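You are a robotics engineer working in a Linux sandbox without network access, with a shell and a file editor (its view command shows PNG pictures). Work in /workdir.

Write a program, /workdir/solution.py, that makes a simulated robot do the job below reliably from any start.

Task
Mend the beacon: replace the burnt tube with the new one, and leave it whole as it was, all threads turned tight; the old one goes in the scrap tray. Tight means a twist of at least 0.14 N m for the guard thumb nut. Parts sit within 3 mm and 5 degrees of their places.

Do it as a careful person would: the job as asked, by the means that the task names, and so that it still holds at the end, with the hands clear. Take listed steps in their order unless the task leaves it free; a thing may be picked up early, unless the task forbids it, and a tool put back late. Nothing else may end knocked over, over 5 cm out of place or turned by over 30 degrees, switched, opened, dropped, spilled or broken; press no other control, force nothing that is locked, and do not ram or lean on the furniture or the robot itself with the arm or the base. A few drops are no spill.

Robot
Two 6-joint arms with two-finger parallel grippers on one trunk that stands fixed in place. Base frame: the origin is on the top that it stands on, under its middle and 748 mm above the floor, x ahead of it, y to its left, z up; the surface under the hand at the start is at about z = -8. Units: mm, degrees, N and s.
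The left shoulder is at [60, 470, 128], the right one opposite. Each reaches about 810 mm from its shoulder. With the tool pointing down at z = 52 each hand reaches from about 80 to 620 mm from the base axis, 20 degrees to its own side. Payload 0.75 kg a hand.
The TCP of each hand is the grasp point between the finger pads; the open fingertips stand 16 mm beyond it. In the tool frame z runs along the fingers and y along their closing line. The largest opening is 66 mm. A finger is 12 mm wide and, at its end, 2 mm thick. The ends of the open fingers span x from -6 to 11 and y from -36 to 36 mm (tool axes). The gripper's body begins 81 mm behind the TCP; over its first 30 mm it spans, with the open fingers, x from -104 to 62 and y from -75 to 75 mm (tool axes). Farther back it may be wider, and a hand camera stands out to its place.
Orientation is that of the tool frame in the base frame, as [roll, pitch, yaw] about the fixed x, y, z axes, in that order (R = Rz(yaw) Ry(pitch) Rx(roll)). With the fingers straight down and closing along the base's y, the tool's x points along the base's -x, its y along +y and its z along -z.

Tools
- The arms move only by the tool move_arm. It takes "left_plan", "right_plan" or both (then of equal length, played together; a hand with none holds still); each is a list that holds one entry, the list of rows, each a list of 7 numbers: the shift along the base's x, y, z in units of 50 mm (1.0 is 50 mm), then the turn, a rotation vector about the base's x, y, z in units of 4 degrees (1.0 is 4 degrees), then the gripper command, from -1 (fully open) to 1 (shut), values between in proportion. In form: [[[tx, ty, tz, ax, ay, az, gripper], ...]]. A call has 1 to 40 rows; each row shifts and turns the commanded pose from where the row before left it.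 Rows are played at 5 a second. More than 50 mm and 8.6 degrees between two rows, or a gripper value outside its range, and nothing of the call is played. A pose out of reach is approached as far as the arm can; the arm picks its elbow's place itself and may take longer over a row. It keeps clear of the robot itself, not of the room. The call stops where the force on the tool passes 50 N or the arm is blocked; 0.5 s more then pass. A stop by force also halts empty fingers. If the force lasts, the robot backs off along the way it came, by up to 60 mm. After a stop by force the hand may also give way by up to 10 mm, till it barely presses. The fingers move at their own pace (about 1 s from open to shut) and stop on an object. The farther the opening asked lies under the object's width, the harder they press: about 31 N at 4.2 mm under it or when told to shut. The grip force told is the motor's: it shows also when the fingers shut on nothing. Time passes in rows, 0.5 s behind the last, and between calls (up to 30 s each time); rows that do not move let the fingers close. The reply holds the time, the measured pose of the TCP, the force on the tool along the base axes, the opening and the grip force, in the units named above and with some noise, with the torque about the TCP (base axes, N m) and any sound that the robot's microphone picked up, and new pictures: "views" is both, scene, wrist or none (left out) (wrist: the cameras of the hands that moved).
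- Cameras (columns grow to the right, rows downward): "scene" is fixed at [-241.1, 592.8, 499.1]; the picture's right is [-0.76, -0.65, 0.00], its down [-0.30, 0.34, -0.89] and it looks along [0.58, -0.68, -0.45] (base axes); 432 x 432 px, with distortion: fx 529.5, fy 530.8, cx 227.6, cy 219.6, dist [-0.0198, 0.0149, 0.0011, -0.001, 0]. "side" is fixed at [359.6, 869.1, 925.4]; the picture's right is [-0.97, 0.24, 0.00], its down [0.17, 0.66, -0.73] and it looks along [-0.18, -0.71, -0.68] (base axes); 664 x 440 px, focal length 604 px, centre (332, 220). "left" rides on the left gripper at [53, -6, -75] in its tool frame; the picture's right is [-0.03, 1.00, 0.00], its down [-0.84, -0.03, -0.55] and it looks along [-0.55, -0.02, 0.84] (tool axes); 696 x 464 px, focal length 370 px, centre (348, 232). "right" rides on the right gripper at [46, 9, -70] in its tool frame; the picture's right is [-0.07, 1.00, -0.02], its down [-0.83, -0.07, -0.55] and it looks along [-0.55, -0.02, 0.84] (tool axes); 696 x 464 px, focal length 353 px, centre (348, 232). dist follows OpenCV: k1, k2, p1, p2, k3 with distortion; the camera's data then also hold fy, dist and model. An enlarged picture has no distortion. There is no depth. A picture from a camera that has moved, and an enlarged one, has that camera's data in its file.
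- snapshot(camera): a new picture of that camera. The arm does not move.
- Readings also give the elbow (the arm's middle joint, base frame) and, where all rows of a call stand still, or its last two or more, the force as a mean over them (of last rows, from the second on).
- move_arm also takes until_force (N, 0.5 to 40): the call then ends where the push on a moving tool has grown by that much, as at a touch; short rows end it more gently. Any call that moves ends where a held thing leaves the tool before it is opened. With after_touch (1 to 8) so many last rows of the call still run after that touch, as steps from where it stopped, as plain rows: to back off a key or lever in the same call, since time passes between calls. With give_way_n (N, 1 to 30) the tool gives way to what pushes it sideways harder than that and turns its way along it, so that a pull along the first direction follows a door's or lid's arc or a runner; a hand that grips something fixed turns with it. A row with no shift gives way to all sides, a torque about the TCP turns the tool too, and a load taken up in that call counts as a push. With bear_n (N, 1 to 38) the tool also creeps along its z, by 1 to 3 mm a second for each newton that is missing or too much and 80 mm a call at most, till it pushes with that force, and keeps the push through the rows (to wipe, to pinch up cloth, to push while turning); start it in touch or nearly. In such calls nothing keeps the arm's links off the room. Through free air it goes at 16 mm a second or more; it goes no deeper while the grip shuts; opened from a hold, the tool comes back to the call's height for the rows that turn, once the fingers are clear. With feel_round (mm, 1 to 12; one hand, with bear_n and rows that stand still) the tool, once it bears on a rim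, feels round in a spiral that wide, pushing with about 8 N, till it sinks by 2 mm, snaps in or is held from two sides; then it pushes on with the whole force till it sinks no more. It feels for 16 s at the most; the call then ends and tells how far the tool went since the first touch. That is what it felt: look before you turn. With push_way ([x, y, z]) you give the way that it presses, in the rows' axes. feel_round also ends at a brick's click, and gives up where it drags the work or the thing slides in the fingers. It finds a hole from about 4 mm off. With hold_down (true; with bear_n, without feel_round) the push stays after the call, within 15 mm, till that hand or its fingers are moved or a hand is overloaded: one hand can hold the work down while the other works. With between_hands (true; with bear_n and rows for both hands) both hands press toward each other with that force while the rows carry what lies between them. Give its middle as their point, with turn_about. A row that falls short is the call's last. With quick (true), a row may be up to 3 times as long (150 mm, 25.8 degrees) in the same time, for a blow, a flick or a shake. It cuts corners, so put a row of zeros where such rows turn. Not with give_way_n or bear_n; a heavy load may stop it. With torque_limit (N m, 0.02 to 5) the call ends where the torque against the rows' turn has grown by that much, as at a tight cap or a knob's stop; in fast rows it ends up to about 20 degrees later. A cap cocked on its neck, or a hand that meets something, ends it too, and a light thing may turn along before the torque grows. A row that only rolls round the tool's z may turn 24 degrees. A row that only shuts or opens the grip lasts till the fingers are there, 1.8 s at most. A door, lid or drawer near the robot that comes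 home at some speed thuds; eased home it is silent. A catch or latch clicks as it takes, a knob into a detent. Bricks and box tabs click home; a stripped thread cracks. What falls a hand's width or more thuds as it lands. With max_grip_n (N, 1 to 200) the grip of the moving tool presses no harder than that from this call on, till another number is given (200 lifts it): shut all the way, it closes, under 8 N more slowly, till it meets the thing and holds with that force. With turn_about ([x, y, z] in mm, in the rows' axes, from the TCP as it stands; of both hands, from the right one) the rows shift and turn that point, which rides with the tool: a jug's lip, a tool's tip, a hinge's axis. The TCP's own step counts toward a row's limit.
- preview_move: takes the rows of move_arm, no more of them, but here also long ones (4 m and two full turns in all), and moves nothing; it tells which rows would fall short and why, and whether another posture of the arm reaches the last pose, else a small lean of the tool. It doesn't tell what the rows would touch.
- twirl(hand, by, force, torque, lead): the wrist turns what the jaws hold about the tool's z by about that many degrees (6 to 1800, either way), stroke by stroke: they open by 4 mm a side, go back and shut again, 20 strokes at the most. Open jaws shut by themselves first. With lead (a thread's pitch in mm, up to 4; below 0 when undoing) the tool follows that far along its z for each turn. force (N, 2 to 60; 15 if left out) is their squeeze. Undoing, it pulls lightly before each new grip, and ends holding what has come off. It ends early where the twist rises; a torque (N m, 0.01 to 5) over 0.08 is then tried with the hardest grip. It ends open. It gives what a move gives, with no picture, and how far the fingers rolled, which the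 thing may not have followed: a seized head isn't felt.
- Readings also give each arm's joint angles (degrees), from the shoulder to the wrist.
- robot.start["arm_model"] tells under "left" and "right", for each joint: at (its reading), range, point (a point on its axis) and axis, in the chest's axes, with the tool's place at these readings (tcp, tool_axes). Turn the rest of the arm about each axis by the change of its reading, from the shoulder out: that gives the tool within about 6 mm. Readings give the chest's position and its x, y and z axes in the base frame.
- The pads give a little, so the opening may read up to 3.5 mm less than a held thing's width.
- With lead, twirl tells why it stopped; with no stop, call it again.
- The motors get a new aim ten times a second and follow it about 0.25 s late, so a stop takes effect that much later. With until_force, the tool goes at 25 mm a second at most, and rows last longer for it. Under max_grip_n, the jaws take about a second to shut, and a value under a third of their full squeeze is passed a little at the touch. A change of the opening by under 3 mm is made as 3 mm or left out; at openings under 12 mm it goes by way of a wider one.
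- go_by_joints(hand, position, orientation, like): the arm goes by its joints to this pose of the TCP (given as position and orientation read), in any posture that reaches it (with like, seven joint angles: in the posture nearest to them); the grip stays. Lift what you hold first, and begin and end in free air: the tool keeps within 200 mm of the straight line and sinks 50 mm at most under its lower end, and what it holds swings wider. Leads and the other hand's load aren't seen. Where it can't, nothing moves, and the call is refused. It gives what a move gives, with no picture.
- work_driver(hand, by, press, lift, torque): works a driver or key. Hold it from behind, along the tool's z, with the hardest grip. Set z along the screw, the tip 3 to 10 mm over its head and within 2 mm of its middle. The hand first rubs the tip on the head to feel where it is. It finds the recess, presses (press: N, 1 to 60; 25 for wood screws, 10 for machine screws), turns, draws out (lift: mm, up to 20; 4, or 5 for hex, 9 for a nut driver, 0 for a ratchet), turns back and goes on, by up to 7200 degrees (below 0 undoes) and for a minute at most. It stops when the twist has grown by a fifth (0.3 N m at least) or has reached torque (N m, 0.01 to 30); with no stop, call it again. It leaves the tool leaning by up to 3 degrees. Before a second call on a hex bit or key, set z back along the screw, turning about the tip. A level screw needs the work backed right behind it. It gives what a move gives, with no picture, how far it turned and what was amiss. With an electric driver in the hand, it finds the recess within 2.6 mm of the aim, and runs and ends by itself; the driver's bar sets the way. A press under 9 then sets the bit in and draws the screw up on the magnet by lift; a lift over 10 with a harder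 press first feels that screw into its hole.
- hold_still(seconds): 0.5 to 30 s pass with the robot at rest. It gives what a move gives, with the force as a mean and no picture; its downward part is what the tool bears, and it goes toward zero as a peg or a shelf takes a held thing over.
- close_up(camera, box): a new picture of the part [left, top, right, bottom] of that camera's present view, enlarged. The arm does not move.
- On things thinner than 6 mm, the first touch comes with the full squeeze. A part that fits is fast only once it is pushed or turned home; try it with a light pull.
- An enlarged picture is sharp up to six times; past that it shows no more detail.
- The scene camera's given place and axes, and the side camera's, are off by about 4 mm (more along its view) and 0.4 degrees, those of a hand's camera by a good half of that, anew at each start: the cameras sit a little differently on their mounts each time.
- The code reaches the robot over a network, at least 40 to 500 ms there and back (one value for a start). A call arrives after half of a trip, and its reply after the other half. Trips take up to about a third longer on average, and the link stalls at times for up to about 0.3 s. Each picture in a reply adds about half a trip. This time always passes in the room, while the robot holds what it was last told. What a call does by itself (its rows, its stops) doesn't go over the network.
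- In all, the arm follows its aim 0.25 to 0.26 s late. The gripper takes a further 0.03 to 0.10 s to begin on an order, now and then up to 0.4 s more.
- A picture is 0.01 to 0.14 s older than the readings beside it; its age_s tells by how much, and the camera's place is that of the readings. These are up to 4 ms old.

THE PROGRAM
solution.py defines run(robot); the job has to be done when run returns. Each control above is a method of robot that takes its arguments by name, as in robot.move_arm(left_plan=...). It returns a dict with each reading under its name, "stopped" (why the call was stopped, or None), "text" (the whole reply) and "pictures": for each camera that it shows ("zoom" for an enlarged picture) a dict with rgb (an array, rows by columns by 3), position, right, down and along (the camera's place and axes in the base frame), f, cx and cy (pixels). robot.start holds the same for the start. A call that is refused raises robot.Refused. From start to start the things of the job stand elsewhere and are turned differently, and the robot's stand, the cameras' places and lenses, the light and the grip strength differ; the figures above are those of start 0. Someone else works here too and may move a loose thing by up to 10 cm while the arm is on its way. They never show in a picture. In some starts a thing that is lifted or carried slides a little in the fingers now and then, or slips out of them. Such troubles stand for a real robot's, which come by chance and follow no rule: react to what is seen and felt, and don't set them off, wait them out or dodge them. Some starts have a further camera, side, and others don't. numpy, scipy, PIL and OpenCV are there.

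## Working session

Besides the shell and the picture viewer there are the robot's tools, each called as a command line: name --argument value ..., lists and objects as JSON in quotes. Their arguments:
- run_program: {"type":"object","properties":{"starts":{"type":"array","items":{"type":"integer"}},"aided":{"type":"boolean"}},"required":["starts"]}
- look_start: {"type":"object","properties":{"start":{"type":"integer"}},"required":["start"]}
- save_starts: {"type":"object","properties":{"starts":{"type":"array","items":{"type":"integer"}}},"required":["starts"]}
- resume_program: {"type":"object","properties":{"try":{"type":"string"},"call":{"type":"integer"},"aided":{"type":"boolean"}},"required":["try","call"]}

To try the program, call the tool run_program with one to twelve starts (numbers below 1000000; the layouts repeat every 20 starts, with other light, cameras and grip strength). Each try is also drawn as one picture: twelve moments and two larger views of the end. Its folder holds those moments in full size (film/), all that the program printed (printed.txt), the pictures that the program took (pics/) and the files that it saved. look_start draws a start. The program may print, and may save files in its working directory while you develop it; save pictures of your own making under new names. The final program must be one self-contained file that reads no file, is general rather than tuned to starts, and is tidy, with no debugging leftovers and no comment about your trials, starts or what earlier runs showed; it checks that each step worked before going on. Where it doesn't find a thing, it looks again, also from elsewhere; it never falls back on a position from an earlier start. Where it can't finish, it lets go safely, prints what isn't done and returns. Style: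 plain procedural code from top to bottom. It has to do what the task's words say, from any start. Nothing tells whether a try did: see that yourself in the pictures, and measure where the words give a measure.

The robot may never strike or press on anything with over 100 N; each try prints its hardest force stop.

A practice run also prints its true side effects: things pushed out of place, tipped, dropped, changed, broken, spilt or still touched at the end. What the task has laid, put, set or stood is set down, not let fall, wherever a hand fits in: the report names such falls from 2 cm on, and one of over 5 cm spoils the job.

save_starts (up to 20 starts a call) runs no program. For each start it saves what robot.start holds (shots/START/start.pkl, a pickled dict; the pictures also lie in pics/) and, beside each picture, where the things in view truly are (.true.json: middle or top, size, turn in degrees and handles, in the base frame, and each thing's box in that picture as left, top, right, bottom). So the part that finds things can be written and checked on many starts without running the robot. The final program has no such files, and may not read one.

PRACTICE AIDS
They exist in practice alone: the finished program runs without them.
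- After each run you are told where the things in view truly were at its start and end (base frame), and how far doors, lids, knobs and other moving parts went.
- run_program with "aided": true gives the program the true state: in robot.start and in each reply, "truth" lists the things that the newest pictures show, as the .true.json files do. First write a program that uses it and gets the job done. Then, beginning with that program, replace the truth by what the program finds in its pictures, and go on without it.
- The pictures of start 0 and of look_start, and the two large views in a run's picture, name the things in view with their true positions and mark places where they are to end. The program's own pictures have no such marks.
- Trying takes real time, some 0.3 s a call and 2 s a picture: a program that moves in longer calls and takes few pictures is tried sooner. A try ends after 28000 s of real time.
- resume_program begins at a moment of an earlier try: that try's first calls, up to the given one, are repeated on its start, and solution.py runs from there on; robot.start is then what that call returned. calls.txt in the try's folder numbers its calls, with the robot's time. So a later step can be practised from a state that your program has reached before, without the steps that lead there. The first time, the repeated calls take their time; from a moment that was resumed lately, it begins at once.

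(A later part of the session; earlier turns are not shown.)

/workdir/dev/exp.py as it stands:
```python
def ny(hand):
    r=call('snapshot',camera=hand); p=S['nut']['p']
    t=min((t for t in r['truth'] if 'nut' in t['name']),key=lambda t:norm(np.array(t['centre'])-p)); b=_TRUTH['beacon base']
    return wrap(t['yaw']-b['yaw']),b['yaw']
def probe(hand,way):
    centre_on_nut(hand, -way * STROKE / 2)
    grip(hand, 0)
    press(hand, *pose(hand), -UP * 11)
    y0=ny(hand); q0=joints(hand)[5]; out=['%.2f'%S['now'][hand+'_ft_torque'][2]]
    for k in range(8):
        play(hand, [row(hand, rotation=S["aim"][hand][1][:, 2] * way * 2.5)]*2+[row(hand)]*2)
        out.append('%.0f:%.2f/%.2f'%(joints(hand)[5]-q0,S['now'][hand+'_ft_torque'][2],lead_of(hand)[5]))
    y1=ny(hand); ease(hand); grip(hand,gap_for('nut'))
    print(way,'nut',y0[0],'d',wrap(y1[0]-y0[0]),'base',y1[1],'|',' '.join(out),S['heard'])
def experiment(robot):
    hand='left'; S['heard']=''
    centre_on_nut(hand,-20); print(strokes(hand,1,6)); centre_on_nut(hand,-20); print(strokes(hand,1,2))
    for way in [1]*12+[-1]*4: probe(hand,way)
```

```bash
cd /workdir && cat src/p5*
```

```text
# ------------------------------------------------------------ holding parts

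# For each part: the fingertips' height on it, its width there, the squeeze.
GRIPS = {"guard": (79.5, 22.7, 25), "dome": (46, 54.3, 15), "lens": (36, 46.3, 15),
         "ring": (4, 40.3, 15), "nut": (6, 20.7, 20), "tube": (7, 23.7, 20)}


def holds(hand, kind):
    return -4.5 < opening(hand) - GRIPS[kind][1] * S["size"] < 2.5


def gap_for(kind):
    return min(66, GRIPS[kind][1] * S["size"] + (9 if kind == "nut" else 14))


def carried(hand):
    """The thing in a hand, where it is now."""
    (p, R), t = pose(hand), S["held"][hand]
    return dict(t, p=p + R @ t["p"], R=R @ t["R"])


def note_hold(hand, t, hand_pose=None):
    p, R = hand_pose or pose(hand)
    S["held"][hand] = dict(t, p=R.T @ (t["p"] - p), R=R.T @ t["R"])


def begin_hold(hand, name, t, hand_pose=None):
    """The fingers have taken a round thing and brought its axis into the plane between them."""
    S["things"].pop(name, None)
    note_hold(hand, dict(t, name=name), hand_pose)
    t = S["held"][hand]
    axis, waist = t["R"][:, 2], UP * (GRIPS[t["kind"]][0] + 5)
    gripped = to_world(t, waist) * [1, 0, 1]
    t["R"] = turn(np.degrees(np.cross(axis, unit(axis * [1, 0, 1])))) @ t["R"]
    t["p"] = t["p"] + gripped - to_world(t, waist)


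def watch_hold(hand):
    """Break off if the fingers have lost their part, and note where that was."""
    if hand in S["held"] and opening(hand) < 0.6 * GRIPS[S["held"][hand]["kind"]][1]:
        t = carried(hand)
        del S["held"][hand]
        S["things"][t["name"]] = resting(t["kind"], t["p"])[0][0]
        raise Slipped


def measure_hold(hand, view, keyed=False):
    """See how the part lies in the fingers now; keyed: also where its stripe is."""
    t = carried(hand)
    swivel = 3 * (t["kind"] == "guard")
    seen = fit([view], t, [2, 2, 2, 0.5, 0.5, swivel])
    if seen["match"] < 0.8:
        waist, R = to_world(t, UP * (GRIPS[t["kind"]][0] + 5)), pose(hand)[1]
        tips = [turn(R[:, 1] * angle) for angle in range(-12, 13, 4)]
        guesses = [dict(t, p=waist + tip @ (t["p"] - waist), R=tip @ t["R"]) for tip in tips]
        slid = search(view, guesses, [5, 5, 6], [2, 2, 2, 2, 2, swivel], [view["fingers"]], 8)
        seen = slid if slid["match"] > seen["match"] + 0.15 else seen
    if seen["match"] > 0.35:
        note_hold(hand, keyed and by_stripe(view, seen) or seen)


def pose_to_put(hand, goal):
    """The hand's pose that brings what it holds to a goal."""
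    R = goal["R"] @ S["held"][hand]["R"].T
    return goal["p"] - R @ S["held"][hand]["p"], R


def pose_to_take(t):
    """The hand's pose on an upright part, with the camera on the part's -y side."""
    R = t["R"] @ down(-90)
    return to_world(t, UP * GRIPS[t["kind"]][0]) - R @ TIP, R


def travel(hand, p, R):
    """Go to a pose, no higher than it takes to clear all that is on the way."""
    heights = ndimage.maximum_filter(height_map(), 5) + table_height()
    points = np.vstack([hand_points(0, np.eye(3), opening(hand)), TIP])
    if hand in S["held"]:
        points = np.vstack([points, body(S["held"][hand])])
    start, start_R = pose(hand)
    level = min(start[2], p[2])
    for at, q in zip(np.linspace(start, p, 25), np.linspace(joints(hand), joints_for(hand, p, R), 25)):
        there = at + points @ chain(hand, q)[1].T
        needed = at[2] + (heights[tuple(cells(there).T)] - there[:, 2]).max() + 10
        level = max(level, min(needed, table_height() + 240))
    stages = [(np.r_[start[:2], level], start_R)] * int(level > start[2] + 3)
    stages += [(np.r_[p[:2], level], R)] * int(level > p[2] + 3) + [(p, R)]
    step = 12 if crowding(S["fixed"], p, R, opening(hand)) > 10 else 30
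    for stage in stages:
        stopped = move(hand, *stage, step)
        if "left the tool" in stopped:
            stopped = move(hand, *stage, step)
        if collided(stopped):
            raise RuntimeError("an arm met something on its way")
        mend_aim(hand, lead_of(hand))


def go_home(hand):
    if norm(pose(hand)[0] - HOME[hand]) > 30:
        travel(hand, HOME[hand], down(180))


def take_turn(hand, width):
    """Clear the table's middle for one hand, and open it."""
    go_home("right" if hand == "left" else "left")
    if S["width"][hand] != width:
        grip(hand, width)


def close_on(hand, name, t, p, R):
    """Go down to a thing and grip it; tell whether the fingers have it."""
    above = (pose(hand)[0] - p) @ UP
    settle(hand, p + UP * above, R, 2, 3)
    lower(hand, p + UP * 8, R, 12)
    short = lower(hand, p, R)
    if short < 5:
        settle(hand, p + UP * short, R, 1.2, 3)
        grip(hand, 0, GRIPS[t["kind"]][2])
        if holds(hand, t["kind"]):
            begin_hold(hand, name, t)
            return True
    let_go(hand, t)
    return False


def let_go(hand, t):
    """Open the fingers round a thing and rise clear of it."""
    S["held"].pop(hand, None)
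    ease(hand)
    grip(hand, gap_for(t["kind"]))
    p, R = pose(hand)
    move(hand, p + UP * 12, R, 6)
    move(hand, np.r_[p[:2], body(t)[:, 2].max() + 45], R)


def parking_place(hand):
    """A clear place for the part in a hand, near the beacon and out of the hands' way."""
    heights, kind = height_map(), S["held"][hand]["kind"]
    top = body(thing(kind, np.zeros(3), np.eye(3)))[:, 2].max()
    by_tube = norm(GRID - S["things"].get("new tube", S["base"])["p"]) < 0.7 * top
    room = distance_from((heights > 0) | (GRID[..., 0] < 20) | (S["ceiling"] < top + 15) | by_tube)
    spare = room - GRIPS[kind][1] / 2 - 30 * (kind == "guard")
    cost = norm(GRID - S["base"]["p"]) - 4 * np.minimum(spare, 35) + 1e4 * (spare < 12)
    cost += 0.5 * abs(norm((GRID - SHOULDER[hand])[..., :2]) - 370)
    best = (np.inf, None)
    for i in np.argsort(cost[::3, ::3], axis=None)[:250]:
        place, spent = GRID[::3, ::3].reshape(-1, 3)[i] + UP * table_height(), cost[::3, ::3].flat[i]
        for yaw in (0, 30, -30, 60, -60, 90, -90) if spent < best[0] else ():
            t = thing(kind, place, yawed(heading(carried(hand)["R"][:, 0]) + yaw))
            p, R = pose_to_put(hand, t)
            trouble = hardship(hand, heights, p, R, gap_for(kind)) + strain(hand, p + UP * 70, R)
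            trouble += max(0, 15 - room[tuple(cells(body(t)).T)].min())
            best = min(best, (spent + 50 * trouble + 0.3 * abs(yaw), t), key=lambda pair: pair[0])
    return best[1]


def set_down(hand, goal):
    """Stand what the hand holds on the table."""
    p, R = pose_to_put(hand, goal)
    travel(hand, p + UP * 22, R)
    measure_hold(hand, look(hand))
    p, R = pose_to_put(hand, goal)
    lower(hand, p + UP * 6, R, 8)
    lower(hand, p - UP * 2, R, 2.5)
    t = carried(hand)
    S["things"][t["name"]] = dict(goal, p=np.r_[t["p"][:2], goal["p"][2]])
    let_go(hand, t)


# ------------------------------------------------------------ finding things

# How a part can rest on the table: its tilt and the height of its origin.
RESTS = {"tube": ((103, 20.1), (0, 11.3), (37, 12))}
LEAST_MATCH = 0.55


def set_fitted(parts):
    S["fitted"] = parts
    S["base"] = S["things"]["base"] = dict(S["base"], shape=assembly(parts))


def follow_base(view, others=(), span=15):
    """Bring the base's place up to date; tell whether the view shows it."""
    others = [*others, *map(carried, S["held"])]
    sigma = [3, 3, 0.7 if view["hand"] == S["main"] else 3, 0, 0, 3]
    guess = dict(S["base"], p=np.r_[S["base"]["p"][:2], S["level"]])
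    t = fit([view], guess, sigma, others)
    if t["match"] < 0.7:
        turns = 6 * np.arange(-(span // 9), span // 9 + 1)
        elsewhere = search(view, spun(guess, turns), [span, span, 0], sigma, others)
        t = elsewhere if elsewhere["match"] > t["match"] + 0.1 else t
    block, rest = dict(t, shape=([BLOCK], [])), dict(t, shape=(t["shape"][0][1:], []))
    rim = fit([view], block, [1, 1, 3, 0, 0, 1], [rest, *others], (5, 3, 2, 2))
    seen = t["match"] > 0.5 or t["match"] > 0.3 and t["match"] + rim["match"] > 1.05
    if seen:
        S["base"] = S["things"]["base"] = t
    return seen


def outlooks(hand, target, distance):
    """Poses that show a target, the easiest first."""
    heights, home = height_map(), heading(SHOULDER[hand] - target)
    found = []
    for yaw in (0, 60, -60, 120, -120):
        turns = [leaning(lean, home) @ down(home + yaw) for lean in (0, 15, -15, 30, 45)]
        poses = [(facing(target, R, distance + more), R) for more in (0, 50) for R in turns]
        costs = [strain(hand, p, R) + crowding(heights, p - UP * 10, R, 66) for p, R in poses]
        found.append((min(costs), poses[np.argmin(costs)]))
    found.sort(key=lambda pair: pair[0])
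    return [outlook for cost, outlook in found if cost < found[0][0] + 3]


def find_base(hand):
    for outlook in outlooks(hand, S["base"]["p"], 340):
        travel(hand, *outlook)
        if follow_base(look(hand), span=120):
            return
    raise RuntimeError("the beacon's base was not found")


def approach_base(hand, p, R, top=0):
    """See where the beacon is now and hover clear above it, over a pose on it; give the view."""
    before = S["base"]
    hanging = pose(hand)[0][2] - body(carried(hand))[:, 2].min() if hand in S["held"] else 16
    over = np.r_[p[:2], max(body(before)[:, 2].max(), top) + hanging + 16]
    sideways, _, ahead = (np.r_[p[:2], before["p"][2]] - over) @ R - CAMERA
    for _ in range(3):
        heights, (at, facing_R) = height_map(), along_with(before, S["base"], over, R)
        places = [at + facing_R[:, 0] * max(0, sideways + 0.36 * ahead) * share for share in (1, 0.5, 0)]
        travel(hand, min(places, key=lambda place: hardship(hand, heights, place, facing_R)), facing_R)
        view = look(hand)
        if follow_base(view):
            move(hand, *along_with(before, S["base"], over, R), 20)
            return view
        find_base(hand)
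    raise RuntimeError("the beacon's base was not found")


def sight_on_beacon(hand, kind, x, grasp):
    """The part as it is seen in its seat or caught above it, or None."""
    take_turn(hand, gap_for(kind))
    view = approach_base(hand, *grasp(seated(kind, x)), body(seated(kind, x))[:, 2].max())
    t = seated(kind, x)
    sigma = [1.5, 1.5, 1.5, 1, 1, 2 * (kind == "guard")]
    for height in [0, 3, 6] if kind == "nut" else [0]:
        seen = fit([view], raised(t, height), sigma)
        if seen["match"] > LEAST_MATCH + 0.05:
            return seen
    guesses = [raised(t, height) for height in np.arange(0, CATCHES[kind][0][0] + 3, 3)]
    seen = search(view, guesses, [6, 6, 0], [2, 2, 3, 3, 3, sigma[5]])
    return seen if seen["match"] > LEAST_MATCH - 0.05 else None


def resting(kind, place, over=0):
    """For each way in which a part can rest on the table, or at a height over it: guesses of it round a place."""
    ways = []
    for angle, height in RESTS.get(kind, ((0, 0),)):
        t = thing(kind, np.r_[place[:2], table_height() + (over + height) * S["size"]], turn([0, angle, 0]))
        guesses = spun(t, range(0, 360, 15) if angle else range(0, 180, 10) if kind == "guard" else [0])
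        ways.append([dict(u, p=u["p"] - (body(u).mean(0) - u["p"]) * [0.7, 0.7, 0]) for u in guesses])
    return ways


def search_rests(view, kind, place, span, over=0):
    """The best fit of a part that rests in any way near a place."""
    return best_match(search(view, guesses, [span, span, 0], sigma_for(guesses[0]))
                      for guesses in resting(kind, place, over))


def sigma_for(t):
    return [4, 4, 1.5, 3, 3, 8] if tilt(t["R"]) > 5 else [4, 4, 1.5, 0.3, 0.3, 8 * (t["kind"] == "guard")]


def table_round(view, place, radius):
    """The share of a circle that shows the bare table."""
    return sample(bare_table(view), project(view, place + hoop(radius, 0))).mean()


def sight_tube(views):
    """The new tube: a small white thing on the bare table. Or None."""
    found = []
    for view in views:
        table, light = bare_table(view), view["image"].mean(-1)
        white = plain(view) & (light > 0.9 * (light * table).sum() / (table.sum() + 1))
        for blob in blobs(ndimage.binary_opening(white, iterations=2), 60):
            place = at_height(view, blob.mean(0), table_height() + 18)
            pixel = norm(place - view["C"]) / view["f"]
            alone = table_round(view, place, 45)
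            if len(blob) * pixel ** 2 < 3500 and alone > 0.45 and pixel < 2:
                t = search_rests(view, "tube", place, 20)
                found.append(dict(t, merit=t["match"] * shown(view, t) * alone ** 0.5))
    return max(found, default=None,
               key=lambda t: sum(u["merit"] ** 4 for u in found if norm(u["p"] - t["p"]) < 20) + t["merit"])


def sight_tray(views, near=None):
    """The rectangle that covers the most red and the least bare table; "match" tells how well."""
    red, clear = np.zeros((2,) + GRID.shape[:2], np.float32)
    for view in views:
        pixels = project(view, GRID + UP * (table_height() + 22))
        red += in_view(view, pixels) * sample(redness(view), pixels)
        clear += in_view(view, pixels) * sample(bare_table(view), pixels)
    evidence = (red - clear) / np.maximum(red + clear, 1)
    allowed = GRID[..., 0] > 0 if near is None else norm(GRID - near) < 200
    offsets, trays = GRID[:41, :41] - GRID[20, 20], []
    for yaw in range(0, 180, 10):
        inside = np.float32((abs(offsets @ yawed(yaw)) <= [72, 56, 1]).all(-1))
        score = allowed * cv2.filter2D(evidence, -1, cv2.blur(inside, (3, 3)), borderType=cv2.BORDER_CONSTANT)
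        place = GRID.reshape(-1, 3)[score.argmax()] + UP * table_height()
        trays.append(dict(thing("tray", place, yawed(yaw)), size=1, match=score.max() / inside.sum()))
    return best_match(trays)


def see(view, t):
    """The thing as the view shows it near its last place, or None."""
    others = [u for u in S["things"].values() if norm(u["p"] - t["p"]) > 40]
    turns = (0, -15, 15) if sigma_for(t)[5] else (0,)
    seen = search(view, spun(t, turns), [15, 15, 0], sigma_for(t), others)
    return seen if seen["match"] > LEAST_MATCH else None


def scour(view, name, radius):
    """The likeliest sighting of a loose part within a radius of its last place, or None."""
    t, found = S["things"][name], []
    parts = [u for key, u in S["things"].items() if key not in (name, "base", "tray")]
    open_table = distance_from(S["fixed"] == 0) < 12
    steps = 60 * np.arange(-round(radius / 60), round(radius / 60) + 1)
    for place in t["p"] + box(steps, steps, (0,)):
        on_base = (abs(to_local(S["base"], place)[:2]) < [110, 80]).all()
        if norm(place - t["p"]) < radius + 30 and norm(place - view["C"]) < 520 and in_view(view, project(view, place)):
            for over in (0, BASE_HEIGHT)[:1 + on_base]:
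                u = search_rests(view, t["kind"], place, 32, over)
                free = ((abs(to_local(S["base"], u["p"])[:2]) < [80, 50]).all() if over
                        else open_table[tuple(cells(u["p"]))]
                        and table_round(view, u["p"], GRIPS[t["kind"]][1] / 2 + 22) > 0.3)
                if free and u["match"] > LEAST_MATCH and all(norm(u["p"] - v["p"]) > 17 for v in parts):
                    found.append(u)
    return max(found, default=None, key=lambda u: u["match"] * shown(view, u) ** 0.5)


def look_closely(hand, name):
    t = S["things"][name]
    travel(hand, *outlooks(hand, body(t).mean(0), 200)[0])
    view = look(hand)
    seen = best_match([see(view, t), scour(view, name, 0)])
    return seen if seen and seen["match"] > LEAST_MATCH + 0.1 * (t["kind"] == "tube") else None


def find(hand, name):
    """Look for a loose part where it was, then round there, then all over the table."""
    last = S["things"][name]
    take_turn(hand, 66)
    seen = look_closely(hand, name)
    for outlook in outlooks(hand, last["p"], 330)[:3] + [None]:
        if seen:
            break
        travel(hand, *outlook or (HOME[hand], down(180)))
        views = [look(hand)] if outlook else survey()
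        hints = filter(None, [scour(view, name, 150 if outlook else 600) for view in views])
        for hint in sorted(hints, key=lambda t: -t["match"])[:5]:
            S["things"][name] = hint
            seen = seen or look_closely(hand, name)
        S["things"][name] = last
    if not seen:
        raise RuntimeError(f"the {name} was not found")
    S["things"][name] = seen
    return seen


# ------------------------------------------------ taking off and putting on

# The heights over its seat at which a part can catch on its way down, and at which it is past that.
CATCHES = {"guard": [(68, 50), (16.7, 0)], "dome": [(60, 45), (3.9, 0)], "lens": [(50, 40), (18, 0)],
           "ring": [(47, 38), (16, 0)], "nut": [(14.5, 6.6)], "tube": [(11.3, 7)]}


def take(hand, name, grasp):
    """Pick up a standing part, turning the hand about it if that gives more room; tell whether that worked."""
    t, heights = S["things"][name], height_map(but=[name])
    take_turn(hand, gap_for(t["kind"]))

    def effort(yaw):
        p, R = grasp(*spun(t, [yaw]))
        return hardship(hand, heights, p, R, gap_for(t["kind"])) + abs(yaw) / 30

    yaw = min(range(-180, 180, 15), key=effort)
    p, R = grasp(*spun(t, [yaw]))
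    travel(hand, np.r_[p[:2], body(t)[:, 2].max() + 36], R)
    seen = see(look(hand), t)
    if not seen:
        return False
    turned, = spun(seen, [yaw])
    if not close_on(hand, name, seen if t["kind"] in ("tube", "guard") else turned, *grasp(turned)):
        return False
    rise(hand, 25, 10)
    return True


def unwedge(hand, name):
    """A part that came off inside the one over it stays on the table when that is set aside."""
    outer = COVERS[COVERS.index(name) + 1]
    t = find(hand, outer)
    if take(hand, outer, pose_to_take):
        S["things"][name] = thing(name, t["p"], t["R"])
        set_down(hand, parking_place(hand))


def lift_off(hand, name, t):
    """Grip a part on the beacon and lift it clear, centred so as not to drag the next; tell whether that worked."""
    p, R = pose_to_take(dict(t, R=S["base"]["R"]))
    if not close_on(hand, name, t, p, R):
        if "match" not in t and name != "guard":  # it was neither seen nor felt
            unwedge(hand, name)
        return False
    set_fitted([part for part in S["fitted"] if part[0] != name])
    p = p + np.clip(0.7 * (S["base"]["p"] - t["p"]), -2, 2) * [1, 1, 0]
    lower(hand, p + UP * 20, R, 7, UP)
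    lower(hand, p + UP * (CATCHES[name][0][0] + 12) * S["size"], R, 20, UP)
    return True


def take_off(hand, name, x=0, grasp=pose_to_take, loosen=lift_off):
    """Take a part off the beacon and park it; if it falls on the way, pick it up again."""
    kind = name.split()[-1]
    for _ in range(6):
        try:
            t = sight_on_beacon(hand, kind, x, grasp)
            if not t and name in S["things"]:
                set_fitted([part for part in S["fitted"] if part != (kind, x)])
                find(hand, name)
                taken = take(hand, name, grasp)
            else:
                taken = loosen(hand, name, t or seated(kind, x))
            if taken:
                set_down(hand, parking_place(hand))
                S["things"][name] = see(look(hand), S["things"][name]) or find(hand, name)
                return
        except Slipped:
            grip(hand, gap_for(kind))
            rise(hand, 30)
    raise RuntimeError(f"the {name} did not come off")


def line_up(hand, kind, height, x, aside):
    """Bring a part down to just over a height above its seat; give the pose that seats it."""
    p, R = pose_to_put(hand, seated(kind, x))
    move(hand, p + UP * (height + (28 if kind == "nut" else 10)), R, 15)  # a nut would hide its stud
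    view = look(hand)
    measure_hold(hand, view, kind == "tube")
    follow_base(view, span=6)
    p, R = pose_to_put(hand, seated(kind, x))
    p = p + aside
    for attempt in range(8):  # joints at rest move in jerks, so a miss is mended by coming down anew
        move(hand, *by_wrist(hand, p + UP * (height + 10), R), 12)
        lower(hand, p + UP * (height + 2.5), R, 2.5)
        askew = turn_vector(R @ pose(hand)[1].T) * [0.3, 0.3, 1 if kind == "guard" else 0.1]
        if max(norm(miss(hand, p, R)[:2]), norm(askew)) < 0.55 + 0.05 * attempt + 0.8 * (height > 30):
            break
    return p, R


def sink(hand, p, R, height):
    """Lower a part to a height above its seat; tell whether it is then seen to be about there."""
    if lower(hand, p + UP * (height - 2), R, 2.5) > 5 and S["held"][hand]["kind"] == "nut":
        play(hand, [row(hand)] * 2, bear_n=3, feel_round=4, push_way=[0, 0, -1])
        mend_aim(hand, S["play"][hand].mean(0))
    measure_hold(hand, look(hand))
    t = carried(hand)
    return t["p"][2] < seated(t["kind"])["p"][2] + height + 2.2 and norm(miss(hand, p, R)[:2]) < 8


def seat(hand, kind, x):
    """Lower the part in the hand onto the beacon, past all that it could catch on."""
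    approach_base(hand, *pose_to_put(hand, seated(kind, x)))
    S["heard"] = ""
    for catch, past in np.array(CATCHES[kind]) * S["size"]:
        for aside in [0, 0, *hoop(1, 0, count=4), *hoop(2, 0, count=6)]:
            if sink(hand, *line_up(hand, kind, catch, x, aside), past):
                break
            ease(hand)
            rise(hand, 10, 7)
        else:
            return False
    if kind == "tube":
        push_home(hand)
    return True


def put_on(hand, name, x=0, grasp=pose_to_take):
    """Fetch a part and set it in its seat, until it is seen to sit there."""
    kind = name.split()[-1]
    known = kind != "tube"
    for _ in range(7):
        if not known and kind == "tube":
            ready_tube()
        elif not known:
            find(hand, name)
        known = False
        try:
            if not take(hand, name, grasp):
                continue
            if not seat(hand, kind, x):
                set_down(hand, standing_place(hand) if kind == "tube" else parking_place(hand))
                continue
            S["things"][name] = carried(hand)
            let_go(hand, S["things"][name])
        except Slipped:
            rise(hand, 30)
        set_fitted(S["fitted"] + [(kind, x)])
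        t = sight_on_beacon(hand, kind, x, grasp)
        if t:
            S["things"][name], known = t, True
            off = t["p"] - seated(kind, x)["p"]
            if norm(off[:2]) < 3 and off[2] < (9 if kind == "nut" else 2.8) and tilt(t["R"]) < 5:
                del S["things"][name]
                return
        set_fitted(S["fitted"][:-1])
    raise RuntimeError(f"the {name} could not be put in its seat")
```

```bash
cd /workdir && cat src/p7* dev/wrap.py dev/build.py dev/nt.py
```

```text
# --------------------------------------------------------------- the tubes

def side_grip(t, skew, camera, sideways=0):
    """The hand's pose on a tube that is not upright. skew: between the fingers and its axis."""
    coil = heading(t["R"][:, 2])
    R = turn(t["R"][:, 2] * sideways) @ leaning(tilt(t["R"]) - skew, coil) @ down(coil + camera)
    along = 12 + 0.2 * max(0, skew - 77 + 8 * (camera == 0))
    return to_world(t, UP * along) - R @ (TIP - [0, 0, 3.5]), R


def side_grips(name, hands):
    """Ways to take a tube that is not upright, the best first: cost, hand, pose."""
    t, heights, ways = S["things"][name], height_map(but=[name]), []
    for skew in (45, 55, 70, 80, 90) if tilt(t["R"]) > 60 else (0, 17, 35):
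        for camera in (180, 0):
            for sideways in (0, 20, -20):
                p, R = side_grip(t, skew, camera, sideways)
                for hand in hands:
                    cost = hardship(hand, heights, p, R, gap_for("tube")) + strain(hand, p + UP * 50, R)
                    cost += 1.5 * (skew > (55 if camera else 45)) + abs(tilt(t["R"]) - skew) / 100 + abs(sideways) / 40
                    ways.append((cost + 0.3 * (camera == 0) + 0.3 * (hand != S["main"]), hand, p, R))
    return sorted(ways, key=lambda way: way[0])


def pick_up_tube(name, hands):
    """Lift a tube that is not upright; give the hand that has it, or None."""
    t = S["things"][name]
    _, hand, p, R = side_grips(name, hands)[0]
    take_turn(hand, gap_for("tube"))
    travel(hand, p + UP * 45, R)
    view = look(hand)
    seen = see(view, t) or fit([view], t, sigma_for(t))
    if seen["match"] < 0.35 or not close_on(hand, name, seen, p + seen["p"] - t["p"], R):
        return None
    rise(hand, 25, 10)
    measure_hold(hand, look(hand))
    return hand


def standing_place(hand):
    """Where and how the hand can stand the tube that it holds, or else lay it ready for that."""
    heights = height_map()
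    room = distance_from((heights > 0) | (GRID[..., 0] < 20) | (S["ceiling"] < 80))
    cost = 0.3 * norm(GRID - S["base"]["p"]) - 4 * np.minimum(room, 70) + 1e4 * (room < 35)
    for arm in {hand, S["main"]}:
        cost += (norm((GRID - SHOULDER[arm])[..., :2]) - 370) ** 2 / 120
    back = -S["held"][hand]["R"][2]  # towards the wrist, in the tube's frame
    best = (np.inf, None)
    for angle, height in RESTS["tube"][1::-1]:
        for i in np.argsort(cost[::4, ::4], axis=None)[:100] if angle or back[2] > 0.45 else ():
            place = GRID[::4, ::4].reshape(-1, 3)[i] + UP * (table_height() + height * S["size"])
            spent = cost[::4, ::4].flat[i] + 50 * strain(S["main"], place + UP * 90, down(180)) + angle
            for towards in range(0, 360, 20) if spent < best[0] else ():
                t = thing("tube", place, leaning(-angle, towards) @ yawed(towards - heading(back)))
                uses = [(hand, *pose_to_put(hand, t))] + [(S["main"], *side_grip(t, 55, 180))] * (angle > 0)
                trouble = sum(strain(arm, p, R) + strain(arm, p + UP * 60, R) for arm, p, R in uses)
                if spent + 50 * trouble < best[0]:
                    trouble += sum(crowding(heights, p, R, gap_for("tube")) for _, p, R in uses)
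                    swing = abs(joints_for(*uses[0]) - joints(hand))[3:].sum()
                    best = min(best, (spent + 50 * trouble + 0.1 * swing, t), key=lambda pair: pair[0])
    return best[1]


def stand_tube():
    """Stand the new tube on its pins."""
    for _ in range(10):
        upright = tilt(S["things"]["new tube"]["R"]) < 10
        t = find(S["main"] if upright else side_grips("new tube", HANDS)[0][1], "new tube")
        if tilt(t["R"]) < 10:
            return t
        try:
            hand = pick_up_tube("new tube", HANDS)
            if hand:
                set_down(hand, standing_place(hand))
        except Slipped:
            continue
    raise RuntimeError("the new tube could not be stood up")


def ready_tube():
    """Have the new tube stand, and look at it from all sides until its stripe shows."""
    hand = S["main"]
    for offset in (0, 20, -20):
        t = stand_tube()
        for yaw in heading(SHOULDER[hand] - t["p"]) + offset + np.array([0, 70, 140, -70, -140]):
            R = down(yaw)
            places = [t["p"] + UP * 115 + R[:, 0] * out for out in (75, 45, 15)]
            travel(hand, min(places, key=lambda p: hardship(hand, height_map(), p, R)), R)
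            view = look(hand)
            seen = see(view, t)
            if seen and by_stripe(view, seen):
                S["things"]["new tube"] = by_stripe(view, seen)
                return
    raise RuntimeError("the new tube's stripe was not found")


def pulling_pose(hand, towards):
    """The left hand astride the burnt tube or the right one on it, leaning towards a heading."""
    if hand == "left":
        R = down(towards + 180, -50)
        return S["base"]["p"] + yawed(towards)[:, 0] * 8 + UP * 3 - R @ [-1.7, 0, 16], R
    R = down(towards + 180, -42)
    return to_world(S["base"], UP * 11.5) - R @ (TIP - [0, 0, 3.5]), R


def plan_pull():
    """The headings towards which the two hands lean, nearly opposite to one another."""
    heights, costs = height_map(but=["base"]), {}
    for hand in HANDS:
        for towards in range(-180, 180, 5):
            p, R = pulling_pose(hand, towards)
            q = joints_for(hand, p, R)
            off_axis = abs(wrap(2 * (towards - heading(S["base"]["R"][:, 0])))) / 2
            away = p + UP * 45 + yawed(towards)[:, 0] * (45 if hand == "right" else 10)
            costs[hand, towards] = (hardship(hand, heights, p, R, 56) + hardship(hand, heights, away, R, 56)
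                                    + 6 * abs(np.sin(np.radians(q[3:5])).prod())
                                    + 15 * (hand == "left" and 26 < off_axis < 68))  # a finger would meet a stud
    pairs = [(a, wrap(a + apart)) for a in range(-180, 180, 5) for apart in range(155, 206, 5)]
    best = min(pairs, key=lambda ab: costs["left", ab[0]] + costs["right", ab[1]] - abs(wrap(ab[0] - ab[1])) / 15)
    return dict(zip(HANDS, best))


def keep_clear(p, R, width):
    """Keep tall things from being parked where a hand will be."""
    points = hand_points(p, R, width)
    ceiling = np.full(GRID.shape[:2], 999.0)
    np.minimum.at(ceiling, tuple(cells(points).T), points[:, 2] - table_height())
    S["ceiling"] = np.minimum(S["ceiling"], ndimage.minimum_filter(ceiling, 9))


def bear_on_base(towards):
    """Hold the base down with the left hand."""
    take_turn("left", 62 * S["size"])
    approach_base("left", *pulling_pose("left", towards))
    p, R = pulling_pose("left", towards)
    settle("left", p + UP * 25, R, 2, 3)
    follow_base(look("left"))
    p, R = pulling_pose("left", towards)
    lower("left", p - UP * 3, R)
    for force in (9, 18, 26):
        press("left", p + UP * miss("left", p, R)[2], R, -UP * force)
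    return pose("left")


def grip_burnt_tube(towards):
    p, R = pulling_pose("right", towards)
    grip("right", gap_for("tube"))
    travel("right", p - R[:, 2] * 60 + UP * 45, R)
    for distance in (45, 18):
        settle("right", p - R[:, 2] * distance, R, 2, 3)
        follow_base(look("right"), [fingers(*pose("left"), opening("left"))])
        p, R = pulling_pose("right", towards)
    lower("right", p, R, 5, R[:, 2])
    grip("right", 0)
    return pose("right")


def tug(hold, touch, way):
    """Tug at the burnt tube, harder whenever it has not given; tell whether the right hand got free."""
    force, risen = 4, 0
    for _ in range(30):
        stopped = press("right", *hold, way * force, 25)
        before, risen = risen, miss("right", *hold)[2] - miss("left", *touch)[2]
        ease("right")
        if risen > 16 or stopped:
            break
        force = min(34, force + 3 * (risen - before < 0.6))
    return risen > 16


def pull_tube():
    """One hand holds the base down while the other pulls the burnt tube; tell whether it came."""
    towards = plan_pull()
    touch = bear_on_base(towards["left"])
    hold = grip_burnt_tube(towards["right"])
    back = yawed(towards["right"])[:, 0]
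    S["heard"] = ""
    free = tug(hold, touch, UP + 0.2 * back)
    out = "pop" in S["heard"] or free and holds("right", "tube")
    if out:
        set_fitted([])
    else:
        grip("right", gap_for("tube"))
    move("right", hold[0] + UP * (60 if out else 45) + back * 45, hold[1])
    ease("left")
    move("left", touch[0] + UP * 70 - back * 15, touch[1])
    go_home("left")
    if out:
        begin_hold("right", "burnt tube", seated("tube"), hold)
    return out


def scrap_tube():
    """Pull the burnt tube and lay it in the tray, until the tray's floor shows it."""
    if not any(pull_tube() for _ in range(4)):
        raise RuntimeError("the burnt tube could not be pulled")
    for _ in range(5):
        try:
            if "right" not in S["held"]:
                find("right", "burnt tube")
                if not pick_up_tube("burnt tube", ["right"]):
                    continue
            measure_hold("right", find_tray("right")[-1])
            set_down("right", place_in_tray("right"))
        except Slipped:
            rise("right", 30)
        take_turn("right", 66)
        if tray_filled(find_tray("right")):
            S["things"].pop("burnt tube", None)
            return
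    raise RuntimeError("the burnt tube is not in the tray")


def find_tray(hand):
    """Look at the tray, past either side of what the hand holds, until most of it has shown; give the views."""
    last, views = S["things"]["tray"]["p"], []
    offsets = [(-50, 0, 0), (-50, 140, 0), (-50, -140, 0), (-170, 140, 0), (70, -140, 0)]
    for offset in offsets[hand in S["held"]:]:
        travel(hand, *outlooks(hand, last + yawed(heading(SHOULDER[hand] - last)) @ offset, 330)[0])
        views.append(look(hand))
        tray = sight_tray(views, last)
        if tray["match"] > 0.8:
            break
    if tray["match"] < 0.45:
        raise RuntimeError("the scrap tray was not found")
    S["things"]["tray"] = tray
    return views


def tray_filled(views):
    """Tell whether something lies on the tray's floor."""
    floor, red = to_world(S["things"]["tray"], box(range(-50, 51, 4), range(-34, 35, 4), (16,))), []
    for view in views:
        pixels = project(view, floor[~hidden(view["fingers"], floor, view["C"], 2)])
        red += list(sample(redness(view), pixels[in_view(view, pixels)]))
    return sum(red) < 0.95 * len(red)


def place_in_tray(hand):
    """How the hand can rest the tube that it holds on the tray's floor."""
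    heights, back = height_map(but=["tray"]), -S["held"][hand]["R"][2]
    angle, height = min(RESTS["tube"], key=lambda rest: abs(rest[0] - np.degrees(np.arccos(back[2]))))
    places = []
    for towards in range(0, 360, 15):
        place = S["things"]["tray"]["p"] + yawed(towards) @ [15, 0, height * S["size"] + 4]
        places.append(thing("tube", place, leaning(-angle, towards) @ yawed(towards - heading(back))))

    def effort(t):
        p, R = pose_to_put(hand, t)
        swing = abs(joints_for(hand, p, R) - joints(hand))[3:].sum()
        return hardship(hand, heights, p, R, 40) + strain(hand, p + UP * 60, R) + swing / 200

    return min(places, key=effort)


def by_stripe(view, t):
    """The tube, turned so that its -y is at its red stripe; None if the view does not show that."""
    outward = hoop(1, 0, count=120)
    points = to_world(t, 11.84 * outward + UP * np.array([8, 11, 14])[:, None, None])
    pixels = project(view, points)
    visible = outward @ unit(to_local(t, view["C"]) * [1, 1, 0]) > 0.45
    visible &= in_view(view, pixels[1]) & ~hidden(view["fingers"], points[1], view["C"], 0.7)
    if visible.sum() < 12:
        return None
    red = sample(hues(view), pixels)[:, visible, 0].mean(0)
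    red = np.maximum(red - np.median(red) - 0.25, 0)
    if red.sum() < 0.6:
        return None
    return dict(t, R=t["R"] @ yawed(heading(red @ outward[visible]) + 90))


def push_home(hand):
    """Push the tube into its socket until it snaps in; if it binds, let it right itself and grip it anew."""
    for _ in range(3):
        grip(hand, 0)
        for force in range(8, 41, 4):
            snapped = "snap" in S["heard"]
            p, R = pose_to_put(hand, seated("tube"))
            if press(hand, p + UP * miss(hand, p, R)[2], R, -UP * force) or snapped:
                break
        ease(hand)
        measure_hold(hand, look(hand))
        t = dict(seated("tube"), p=carried(hand)["p"])
        if "snap" in S["heard"] or t["p"][2] < S["base"]["p"][2] + 1:
            return
        del S["held"][hand]
        grip(hand, gap_for("tube"))
        settle(hand, *pose_to_take(t))
        begin_hold(hand, "new tube", t)
    let_go(hand, t)
    raise RuntimeError("the new tube did not snap into its socket")

# ======== development wrapper (not part of the final program)
import pickle as _pk, copy as _cp, traceback as _tb, time as _tm
np.set_printoptions(precision=2, suppress=True, linewidth=200)
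_LOG=[]; _VIEWS=[]; _FITS=[]; _STATES={}; _N=[RESUME_AT]; _TRUTH={}
_call0,_look0,_fit0,_search0=call,look,fit,search
def _small(S): return {k:v for k,v in S.items() if k not in('robot','now','views','finger views')}
def _snap(x): return {k:_snap(v) for k,v in x.items()} if isinstance(x,dict) else x
_T0=_tm.time()
def call(control,**k):
    if _tm.time()-_T0>3600 or S['now']['t']>3300: raise KeyError('dev time cap')
    _STATES.setdefault(_N[0],_snap(_small(S)))
    r=_call0(control,**k); _N[0]+=1
    _LOG.append((_N[0],control,k,{a:b for a,b in S['now'].items() if a not in('pictures','arm_model')}))
    if r.get('heard') or r['stopped']: say('  !',r.get('heard',''),(r['stopped'] or '')[:70],[S['now'][h+'_ft_torque'][2] for h in HANDS])
    for t in r.get('truth',[]): _TRUTH[t['name']]=t
    _LOG[-1][3]['lead']=_cp.deepcopy(S.get('play')); _LOG[-1][3]['goal']=_GOAL.pop() if _GOAL else None
    return r
_GOAL=[]; _move0=move
def move(hand,p,R,step=30):
    _GOAL[:]=[(np.array(p,float),R)]; return _move0(hand,p,R,step)
def look(hand):
    v=_look0(hand); v['id']=len(_VIEWS); v['n']=_N[0]
    _VIEWS.append({**{k:x for k,x in v.items() if k!='image'},'png':cv2.imencode('.png',S['now']['pictures'][hand]['rgb'])[1],'width':opening(hand),'truth':S['now'].get('truth')})
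    return v
_depth=[0]
def _note(views,t,others):
    if not _depth[0]:
        who=[f.name for f in _tb.extract_stack()[:-2]][-3:]
        for v in views: _FITS.append(dict(view=v.get('id'),n=v.get('n'),kind=t.get('kind'),p=t['p'],R=t['R'],size=t['size'],match=t['match'],who=who,C=v['C'],VR=v['R'],px=project(v,edges(v,t,[*others,v['fingers']])[:,:3]).astype(np.float32)))
def fit(views,t,sigma,others=(),*a,**k):
    r=_fit0(views,t,sigma,others,*a,**k)
    if a: return r
    pass; _note(views,r,others); return r
def search(view,g,span,sigma,others=(),tries=4):
    _depth[0]+=1
    try: r=_search0(view,g,span,sigma,others,tries)
    finally: _depth[0]-=1
    _note([view],r,others); return r
_OUT=open('say.txt','w')
def say(*a): print('[%d %.0fs]'%(_N[0],S['now']['t']),*a,file=_OUT,flush=True)
def show(h,tag=''):
    r=S['now']; say(tag,pose(h)[0],'F',r[h+'_ft_force'],r[h+'_ft_torque'],'w',r[h+'_width'],r[h+'_grasp_force'],r['stopped'] or '')
def tr(*names):
    r=call('snapshot',camera='scene')
    for t in r.get('truth',[]):
        if not names or any(n in t['name'] for n in names): print('      T',t['name'],t.get('centre'),t['yaw'],t.get('tilt'),t.get('foot_top_z'))
def szoom(p,half=40,cam='scene'):
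    c=call('snapshot',camera=cam)['pictures'][cam]; d=np.array(p)-c['position']; u=np.array([d@c['right'],d@c['down']])/(d@c['along'])*c['f']+[c['cx'],c['cy']]
    call('close_up',camera=cam,box=[int(x) for x in(u[0]-half,u[1]-half,u[0]+half,u[1]+half)])
def mark(tag=''):
    _STATES[_N[0]]=_snap(_small(S)); say('MARK',tag)
def _brief(x):
    if isinstance(x,dict) and 'p' in x: return '<%s %s yaw %.1f tilt %.1f m %.2f>'%(x.get('kind'),x['p'].round(1),heading(x['R'][:,0]),tilt(x['R']),x.get('match',-1))
    if isinstance(x,dict): return '{..}'
    if isinstance(x,np.ndarray): return str(x.round(2)) if x.ndim==1 and x.size<16 else 'A'
    if isinstance(x,(list,tuple)): return '('+' '.join(_brief(y) for y in x[:3])+')'
    if isinstance(x,float): return '%.2f'%x
    return str(x)
def _trace(name,marks):
    f=globals()[name]
    def g(*a,**k):
        if marks: mark(name+_brief(a))
        r=f(*a,**k); say(' '*2+name+_brief(a),'->',_brief(r)); return r
    globals()[name]=g
for _n in TRACE.split():
    if _n.strip('*') in globals(): _trace(_n.strip('*'),_n.endswith('*'))
_run0=globals().get('run')
def run(robot):
    t0=_tm.time()
    try:
        if RESUME_STATE:
            import base64,zlib
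            S.update(_pk.loads(zlib.decompress(base64.b64decode(RESUME_STATE)))); S['robot']=robot; S['now']=robot.start; S['things']['base']=S['base']
        (globals().get('experiment') or _run0)(robot)
    except Exception as e: say(_tb.format_exc()); print(repr(e)[:200],[f.name for f in _tb.extract_tb(e.__traceback__)][-3:])
    mark('end'); say('real',_tm.time()-t0,'cpu',_tm.process_time())
    _pk.dump(dict(log=_LOG,views=_VIEWS,fits=_FITS,states=_STATES),open('log.pkl','wb'))
"""build.py [final] | [exp.py] [TRY CALL]"""
import sys,glob,pickle,base64,zlib
a=sys.argv[1:]
src=''.join(open(f).read() for f in sorted(glob.glob('/workdir/src/p*.py')))
if a[:1]!=['final']:
    exp=open(a.pop(0)).read() if a and a[0].endswith('.py') else ''
    st,at='',0
    if a:
        at=int(a[1]); st=pickle.load(open(f'/workdir/runs/{a[0]}/log.pkl','rb'))['states'][int(a[2]) if a[2:] else at]; st=base64.b64encode(zlib.compress(st if isinstance(st,bytes) else pickle.dumps(st))).decode()
    src+=f'\nRESUME_AT={at}\nRESUME_STATE="{st}"\nTRACE={open("/workdir/dev/trace.txt").read()!r}\n'+exp+open('/workdir/dev/wrap.py').read()
open('/workdir/solution.py','w').write(src.rstrip()+'\n'); compile(src,'solution.py','exec'); print(len(src.split('\n')),'lines')
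"""nt.py RUNPREFIX: nut angle (relative to base) at start and round each wrench"""
exec(open('/workdir/dev/lib.py').read())
import re
for r in sorted(glob.glob('/workdir/runs/%s_*'%sys.argv[1])):
    txt=open(r+'/say.txt').read(); D=load(r.split('/')[-1])
    W=[(int(n),h,int(w),rest,res) for n,h,w,rest,res in re.findall(r'\[(\d+) \d+s\]   wrench\((\w+) (-?1)(.*?)\) -> (\w+)',txt)]
    def ang(v,near):
        b=[t for t in v['truth'] if t['name']=='beacon base']; n=[t for t in v['truth'] if 'nut' in t['name'] and norm(np.array(t['centre'][:2])-near[:2])<25]
        return (round(wrap(n[0]['yaw']-b[0]['yaw'])),n[0]['centre'][2]-b[0]['centre'][2]) if b and n else None
    out=[];last=None
    for n,h,w,rest,res in W:
        near=D['states'][n]['nut']['p']; stud=D['states'][n]['stud']
        be=[a for v in D['views'] if v['n']<n for a in [ang(v,near)] if a][-1:]
        af=[a for v in D['views'] if v['n']>n for a in [ang(v,near)] if a][:1]
        l=[l for l in D['log'] if l[0]<=n and l[2].get('torque_limit')][-1]
        row=re.findall(r'row (\d+)',l[3]['stopped'] or 'row 99')[0]
        if (stud,w)!=last: out.append('| %+d%s %s'%(stud,'on' if w>0 else 'off',be[0] if be else ''))
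        last=(stud,w)
        if w>0: out.append('%s:r%s T%.2f d%s'%(rest.strip(),row,l[3][h+'_ft_torque'][2],wrap(af[0][0]-be[0][0]) if af and be else '?'))
    print(r.split('start')[1],' '.join(out))
```

```bash
cd /workdir && python dev/nt.py 036 2>&1 | cut -c1-600; python dev/nt.py 041 | cut -c1-600; cat dev/trace.txt; cat dev/probe.py
```

```text
20 | +60off (59, 21.0) | -60off (0, 20.0) | +60on (59, 21.0) 0.24:r6 T0.07 d? 0.17:r5 T-0.38 d? | -60on (0, 20.0) 0.24:r10 T-0.13 d? 0.17:r99 T0.30 d? 0.24:r99 T0.29 d? 0.24:r16 T-0.28 d? 0.17:r16 T-0.10 d?
21 | +60off (0, 19.0) | -60off (0, 19.0) | +60on (57, 19.0) 0.24:r7 T-0.26 d-13 0.17:r3 T-0.30 d-2 | -60on (106, 19.0) 0.24:r3 T-0.34 d4 0.17:r3 T-0.23 d?
22 | +60off (-120, 21.0) | -60off (132, 21.0) | +60on (-87, 20.0) 0.24:r6 T-0.11 d-11 0.17:r3 T-0.10 d0 | -60on (99, 20.0) 0.24:r8 T-0.02 d1 0.17:r3 T-0.29 d?
23 | +60off (66, 22.0) | -60off (172, 22.0) | +60on (71, 21.0) 0.24:r16 T-0.14 d-21 0.17:r3 T-0.26 d0 | -60on (79, 21.0) 0.24:r5 T-0.27 d-2 0.17:r5 T-0.30 d?
24 | +60off (123, 21.0) | -60off (-144, 21.0) | +60on (143, 20.0) 0.24:r99 T0.25 d-43 0.24:r99 T0.28 d-8 0.17:r13 T-0.01 d-30 0.17:r12 T-0.18 d0 | -60on (51, 20.0) 0.24:r99 T0.19 d-33 0.24:r99 T0.26 d-14 0.17:r99 T0.15 d-12 0.24:r5 T0.00 d0 0.17:r7 T-0.12 d?
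25 | +60off (137, 22.0) | -60off (-108, 22.0) | +60on (-44, 21.0) 0.24:r6 T-0.14 d-12 0.17:r6 T-0.27 d0 | -60on (-168, 21.0) 0.24:r99 T0.12 d-16 0.24:r4 T-0.15 d0 0.17:r4 T-0.27 d?
27 | +60off (139, 20.0) | -60off (0, 20.0) | +60on (-143, 20.0) 0.24:r5 T-0.19 d-3 0.17:r5 T-0.21 d0 | -60on (2, 20.0) 0.24:r99 T0.19 d-13 0.24:r6 T-0.16 d0 0.17:r6 T-0.14 d?
30 | +60off (-46, 23.0) | -60off (0, 22.0)
34 | +60off (0, 21.0) | -60off (-136, 23.0) | +60on (-37, 21.0) 0.24:r3 T-0.37 d-3 0.17:r3 T-0.24 d-3 | -60on (4, 21.0) 0.24:r5 T-0.12 d-10 0.17:r3 T-0.30 d?
35 | +60off (172, 21.0) | -60off (-43, 22.0) | +60on (-35, 21.0) 0.24:r99 T0.22 d-18 0.24:r3 T-0.22 d1 0.17:r3 T-0.26 d0 | -60on (-169, 21.0) 0.24:r99 T0.20 d-10 0.24:r3 T-0.18 d-3 0.17:r3 T-0.33 d?
36 | +60off (146, 22.0) | -60off (12, 21.0) | +60on (-121, 20.0) 0.24:r99 T0.28 d-12 0.24:r3 T-0.10 d0 0.17:r3 T-0.05 d0 | -60on (-162, 20.0) 0.24:r15 T-0.02 d-6 0.17:r14 T-0.24 d?
38 | +60off (0, 20.0) | -60off (0, 20.0) | +60on (154, 20.0) 0.24:r14 T-0.11 d-5 0.17:r14 T-0.20 d-30 | -60on (-133, 20.0) 0.24:r99 T0.20 d-23 0.24:r99 T0.29 d-20 0.17:r4 T-0.05 d-8 0.17:r9 T-0.21 d?
30 | +60on (-97, 22.0) 0.24:r4 T-0.27 d-3 :r99 T0.17 d-8 | -60on (50, 22.0) 0.24:r5 T-0.12 d-8 :r99 T0.19 d?
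look_round* stand_tube* take_off* pull_tube* scrap_tube* put_on* screw_on* turn_tight* turn_off spin sight_on_beacon sink find lift_nut wrench push_home find_base choose_stance
 tug unwedge tighten
def ny(hand):
    r=call('snapshot',camera=hand); p=S['nut']['p']
    t=min((t for t in r['truth'] if 'nut' in t['name']),key=lambda t:norm(np.array(t['centre'])-p)); b=_TRUTH['beacon base']
    return wrap(t['yaw']-b['yaw']),b['yaw']
def probe(hand,way):
    centre_on_nut(hand, -way * STROKE / 2)
    grip(hand, 0)
    press(hand, *pose(hand), -UP * 11)
    y0=ny(hand); q0=joints(hand)[5]; out=['%.2f'%S['now'][hand+'_ft_torque'][2]]
    for k in range(8):
        play(hand, [row(hand, rotation=S["aim"][hand][1][:, 2] * way * 2.5)]*2+[row(hand)]*2)
        out.append('%.0f:%.2f/%.2f'%(joints(hand)[5]-q0,S['now'][hand+'_ft_torque'][2],lead_of(hand)[5]))
    y1=ny(hand); ease(hand); grip(hand,gap_for('nut'))
    print(way,'nut',y0[0],'d',wrap(y1[0]-y0[0]),'base',y1[1],'|',' '.join(out),S['heard'])
def experiment(robot):
    hand='left'; S['heard']=''
    centre_on_nut(hand,-20); print(strokes(hand,1,6)); centre_on_nut(hand,-20); print(strokes(hand,1,2))
    for way in [1]*12+[-1]*4: probe(hand,way)
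```

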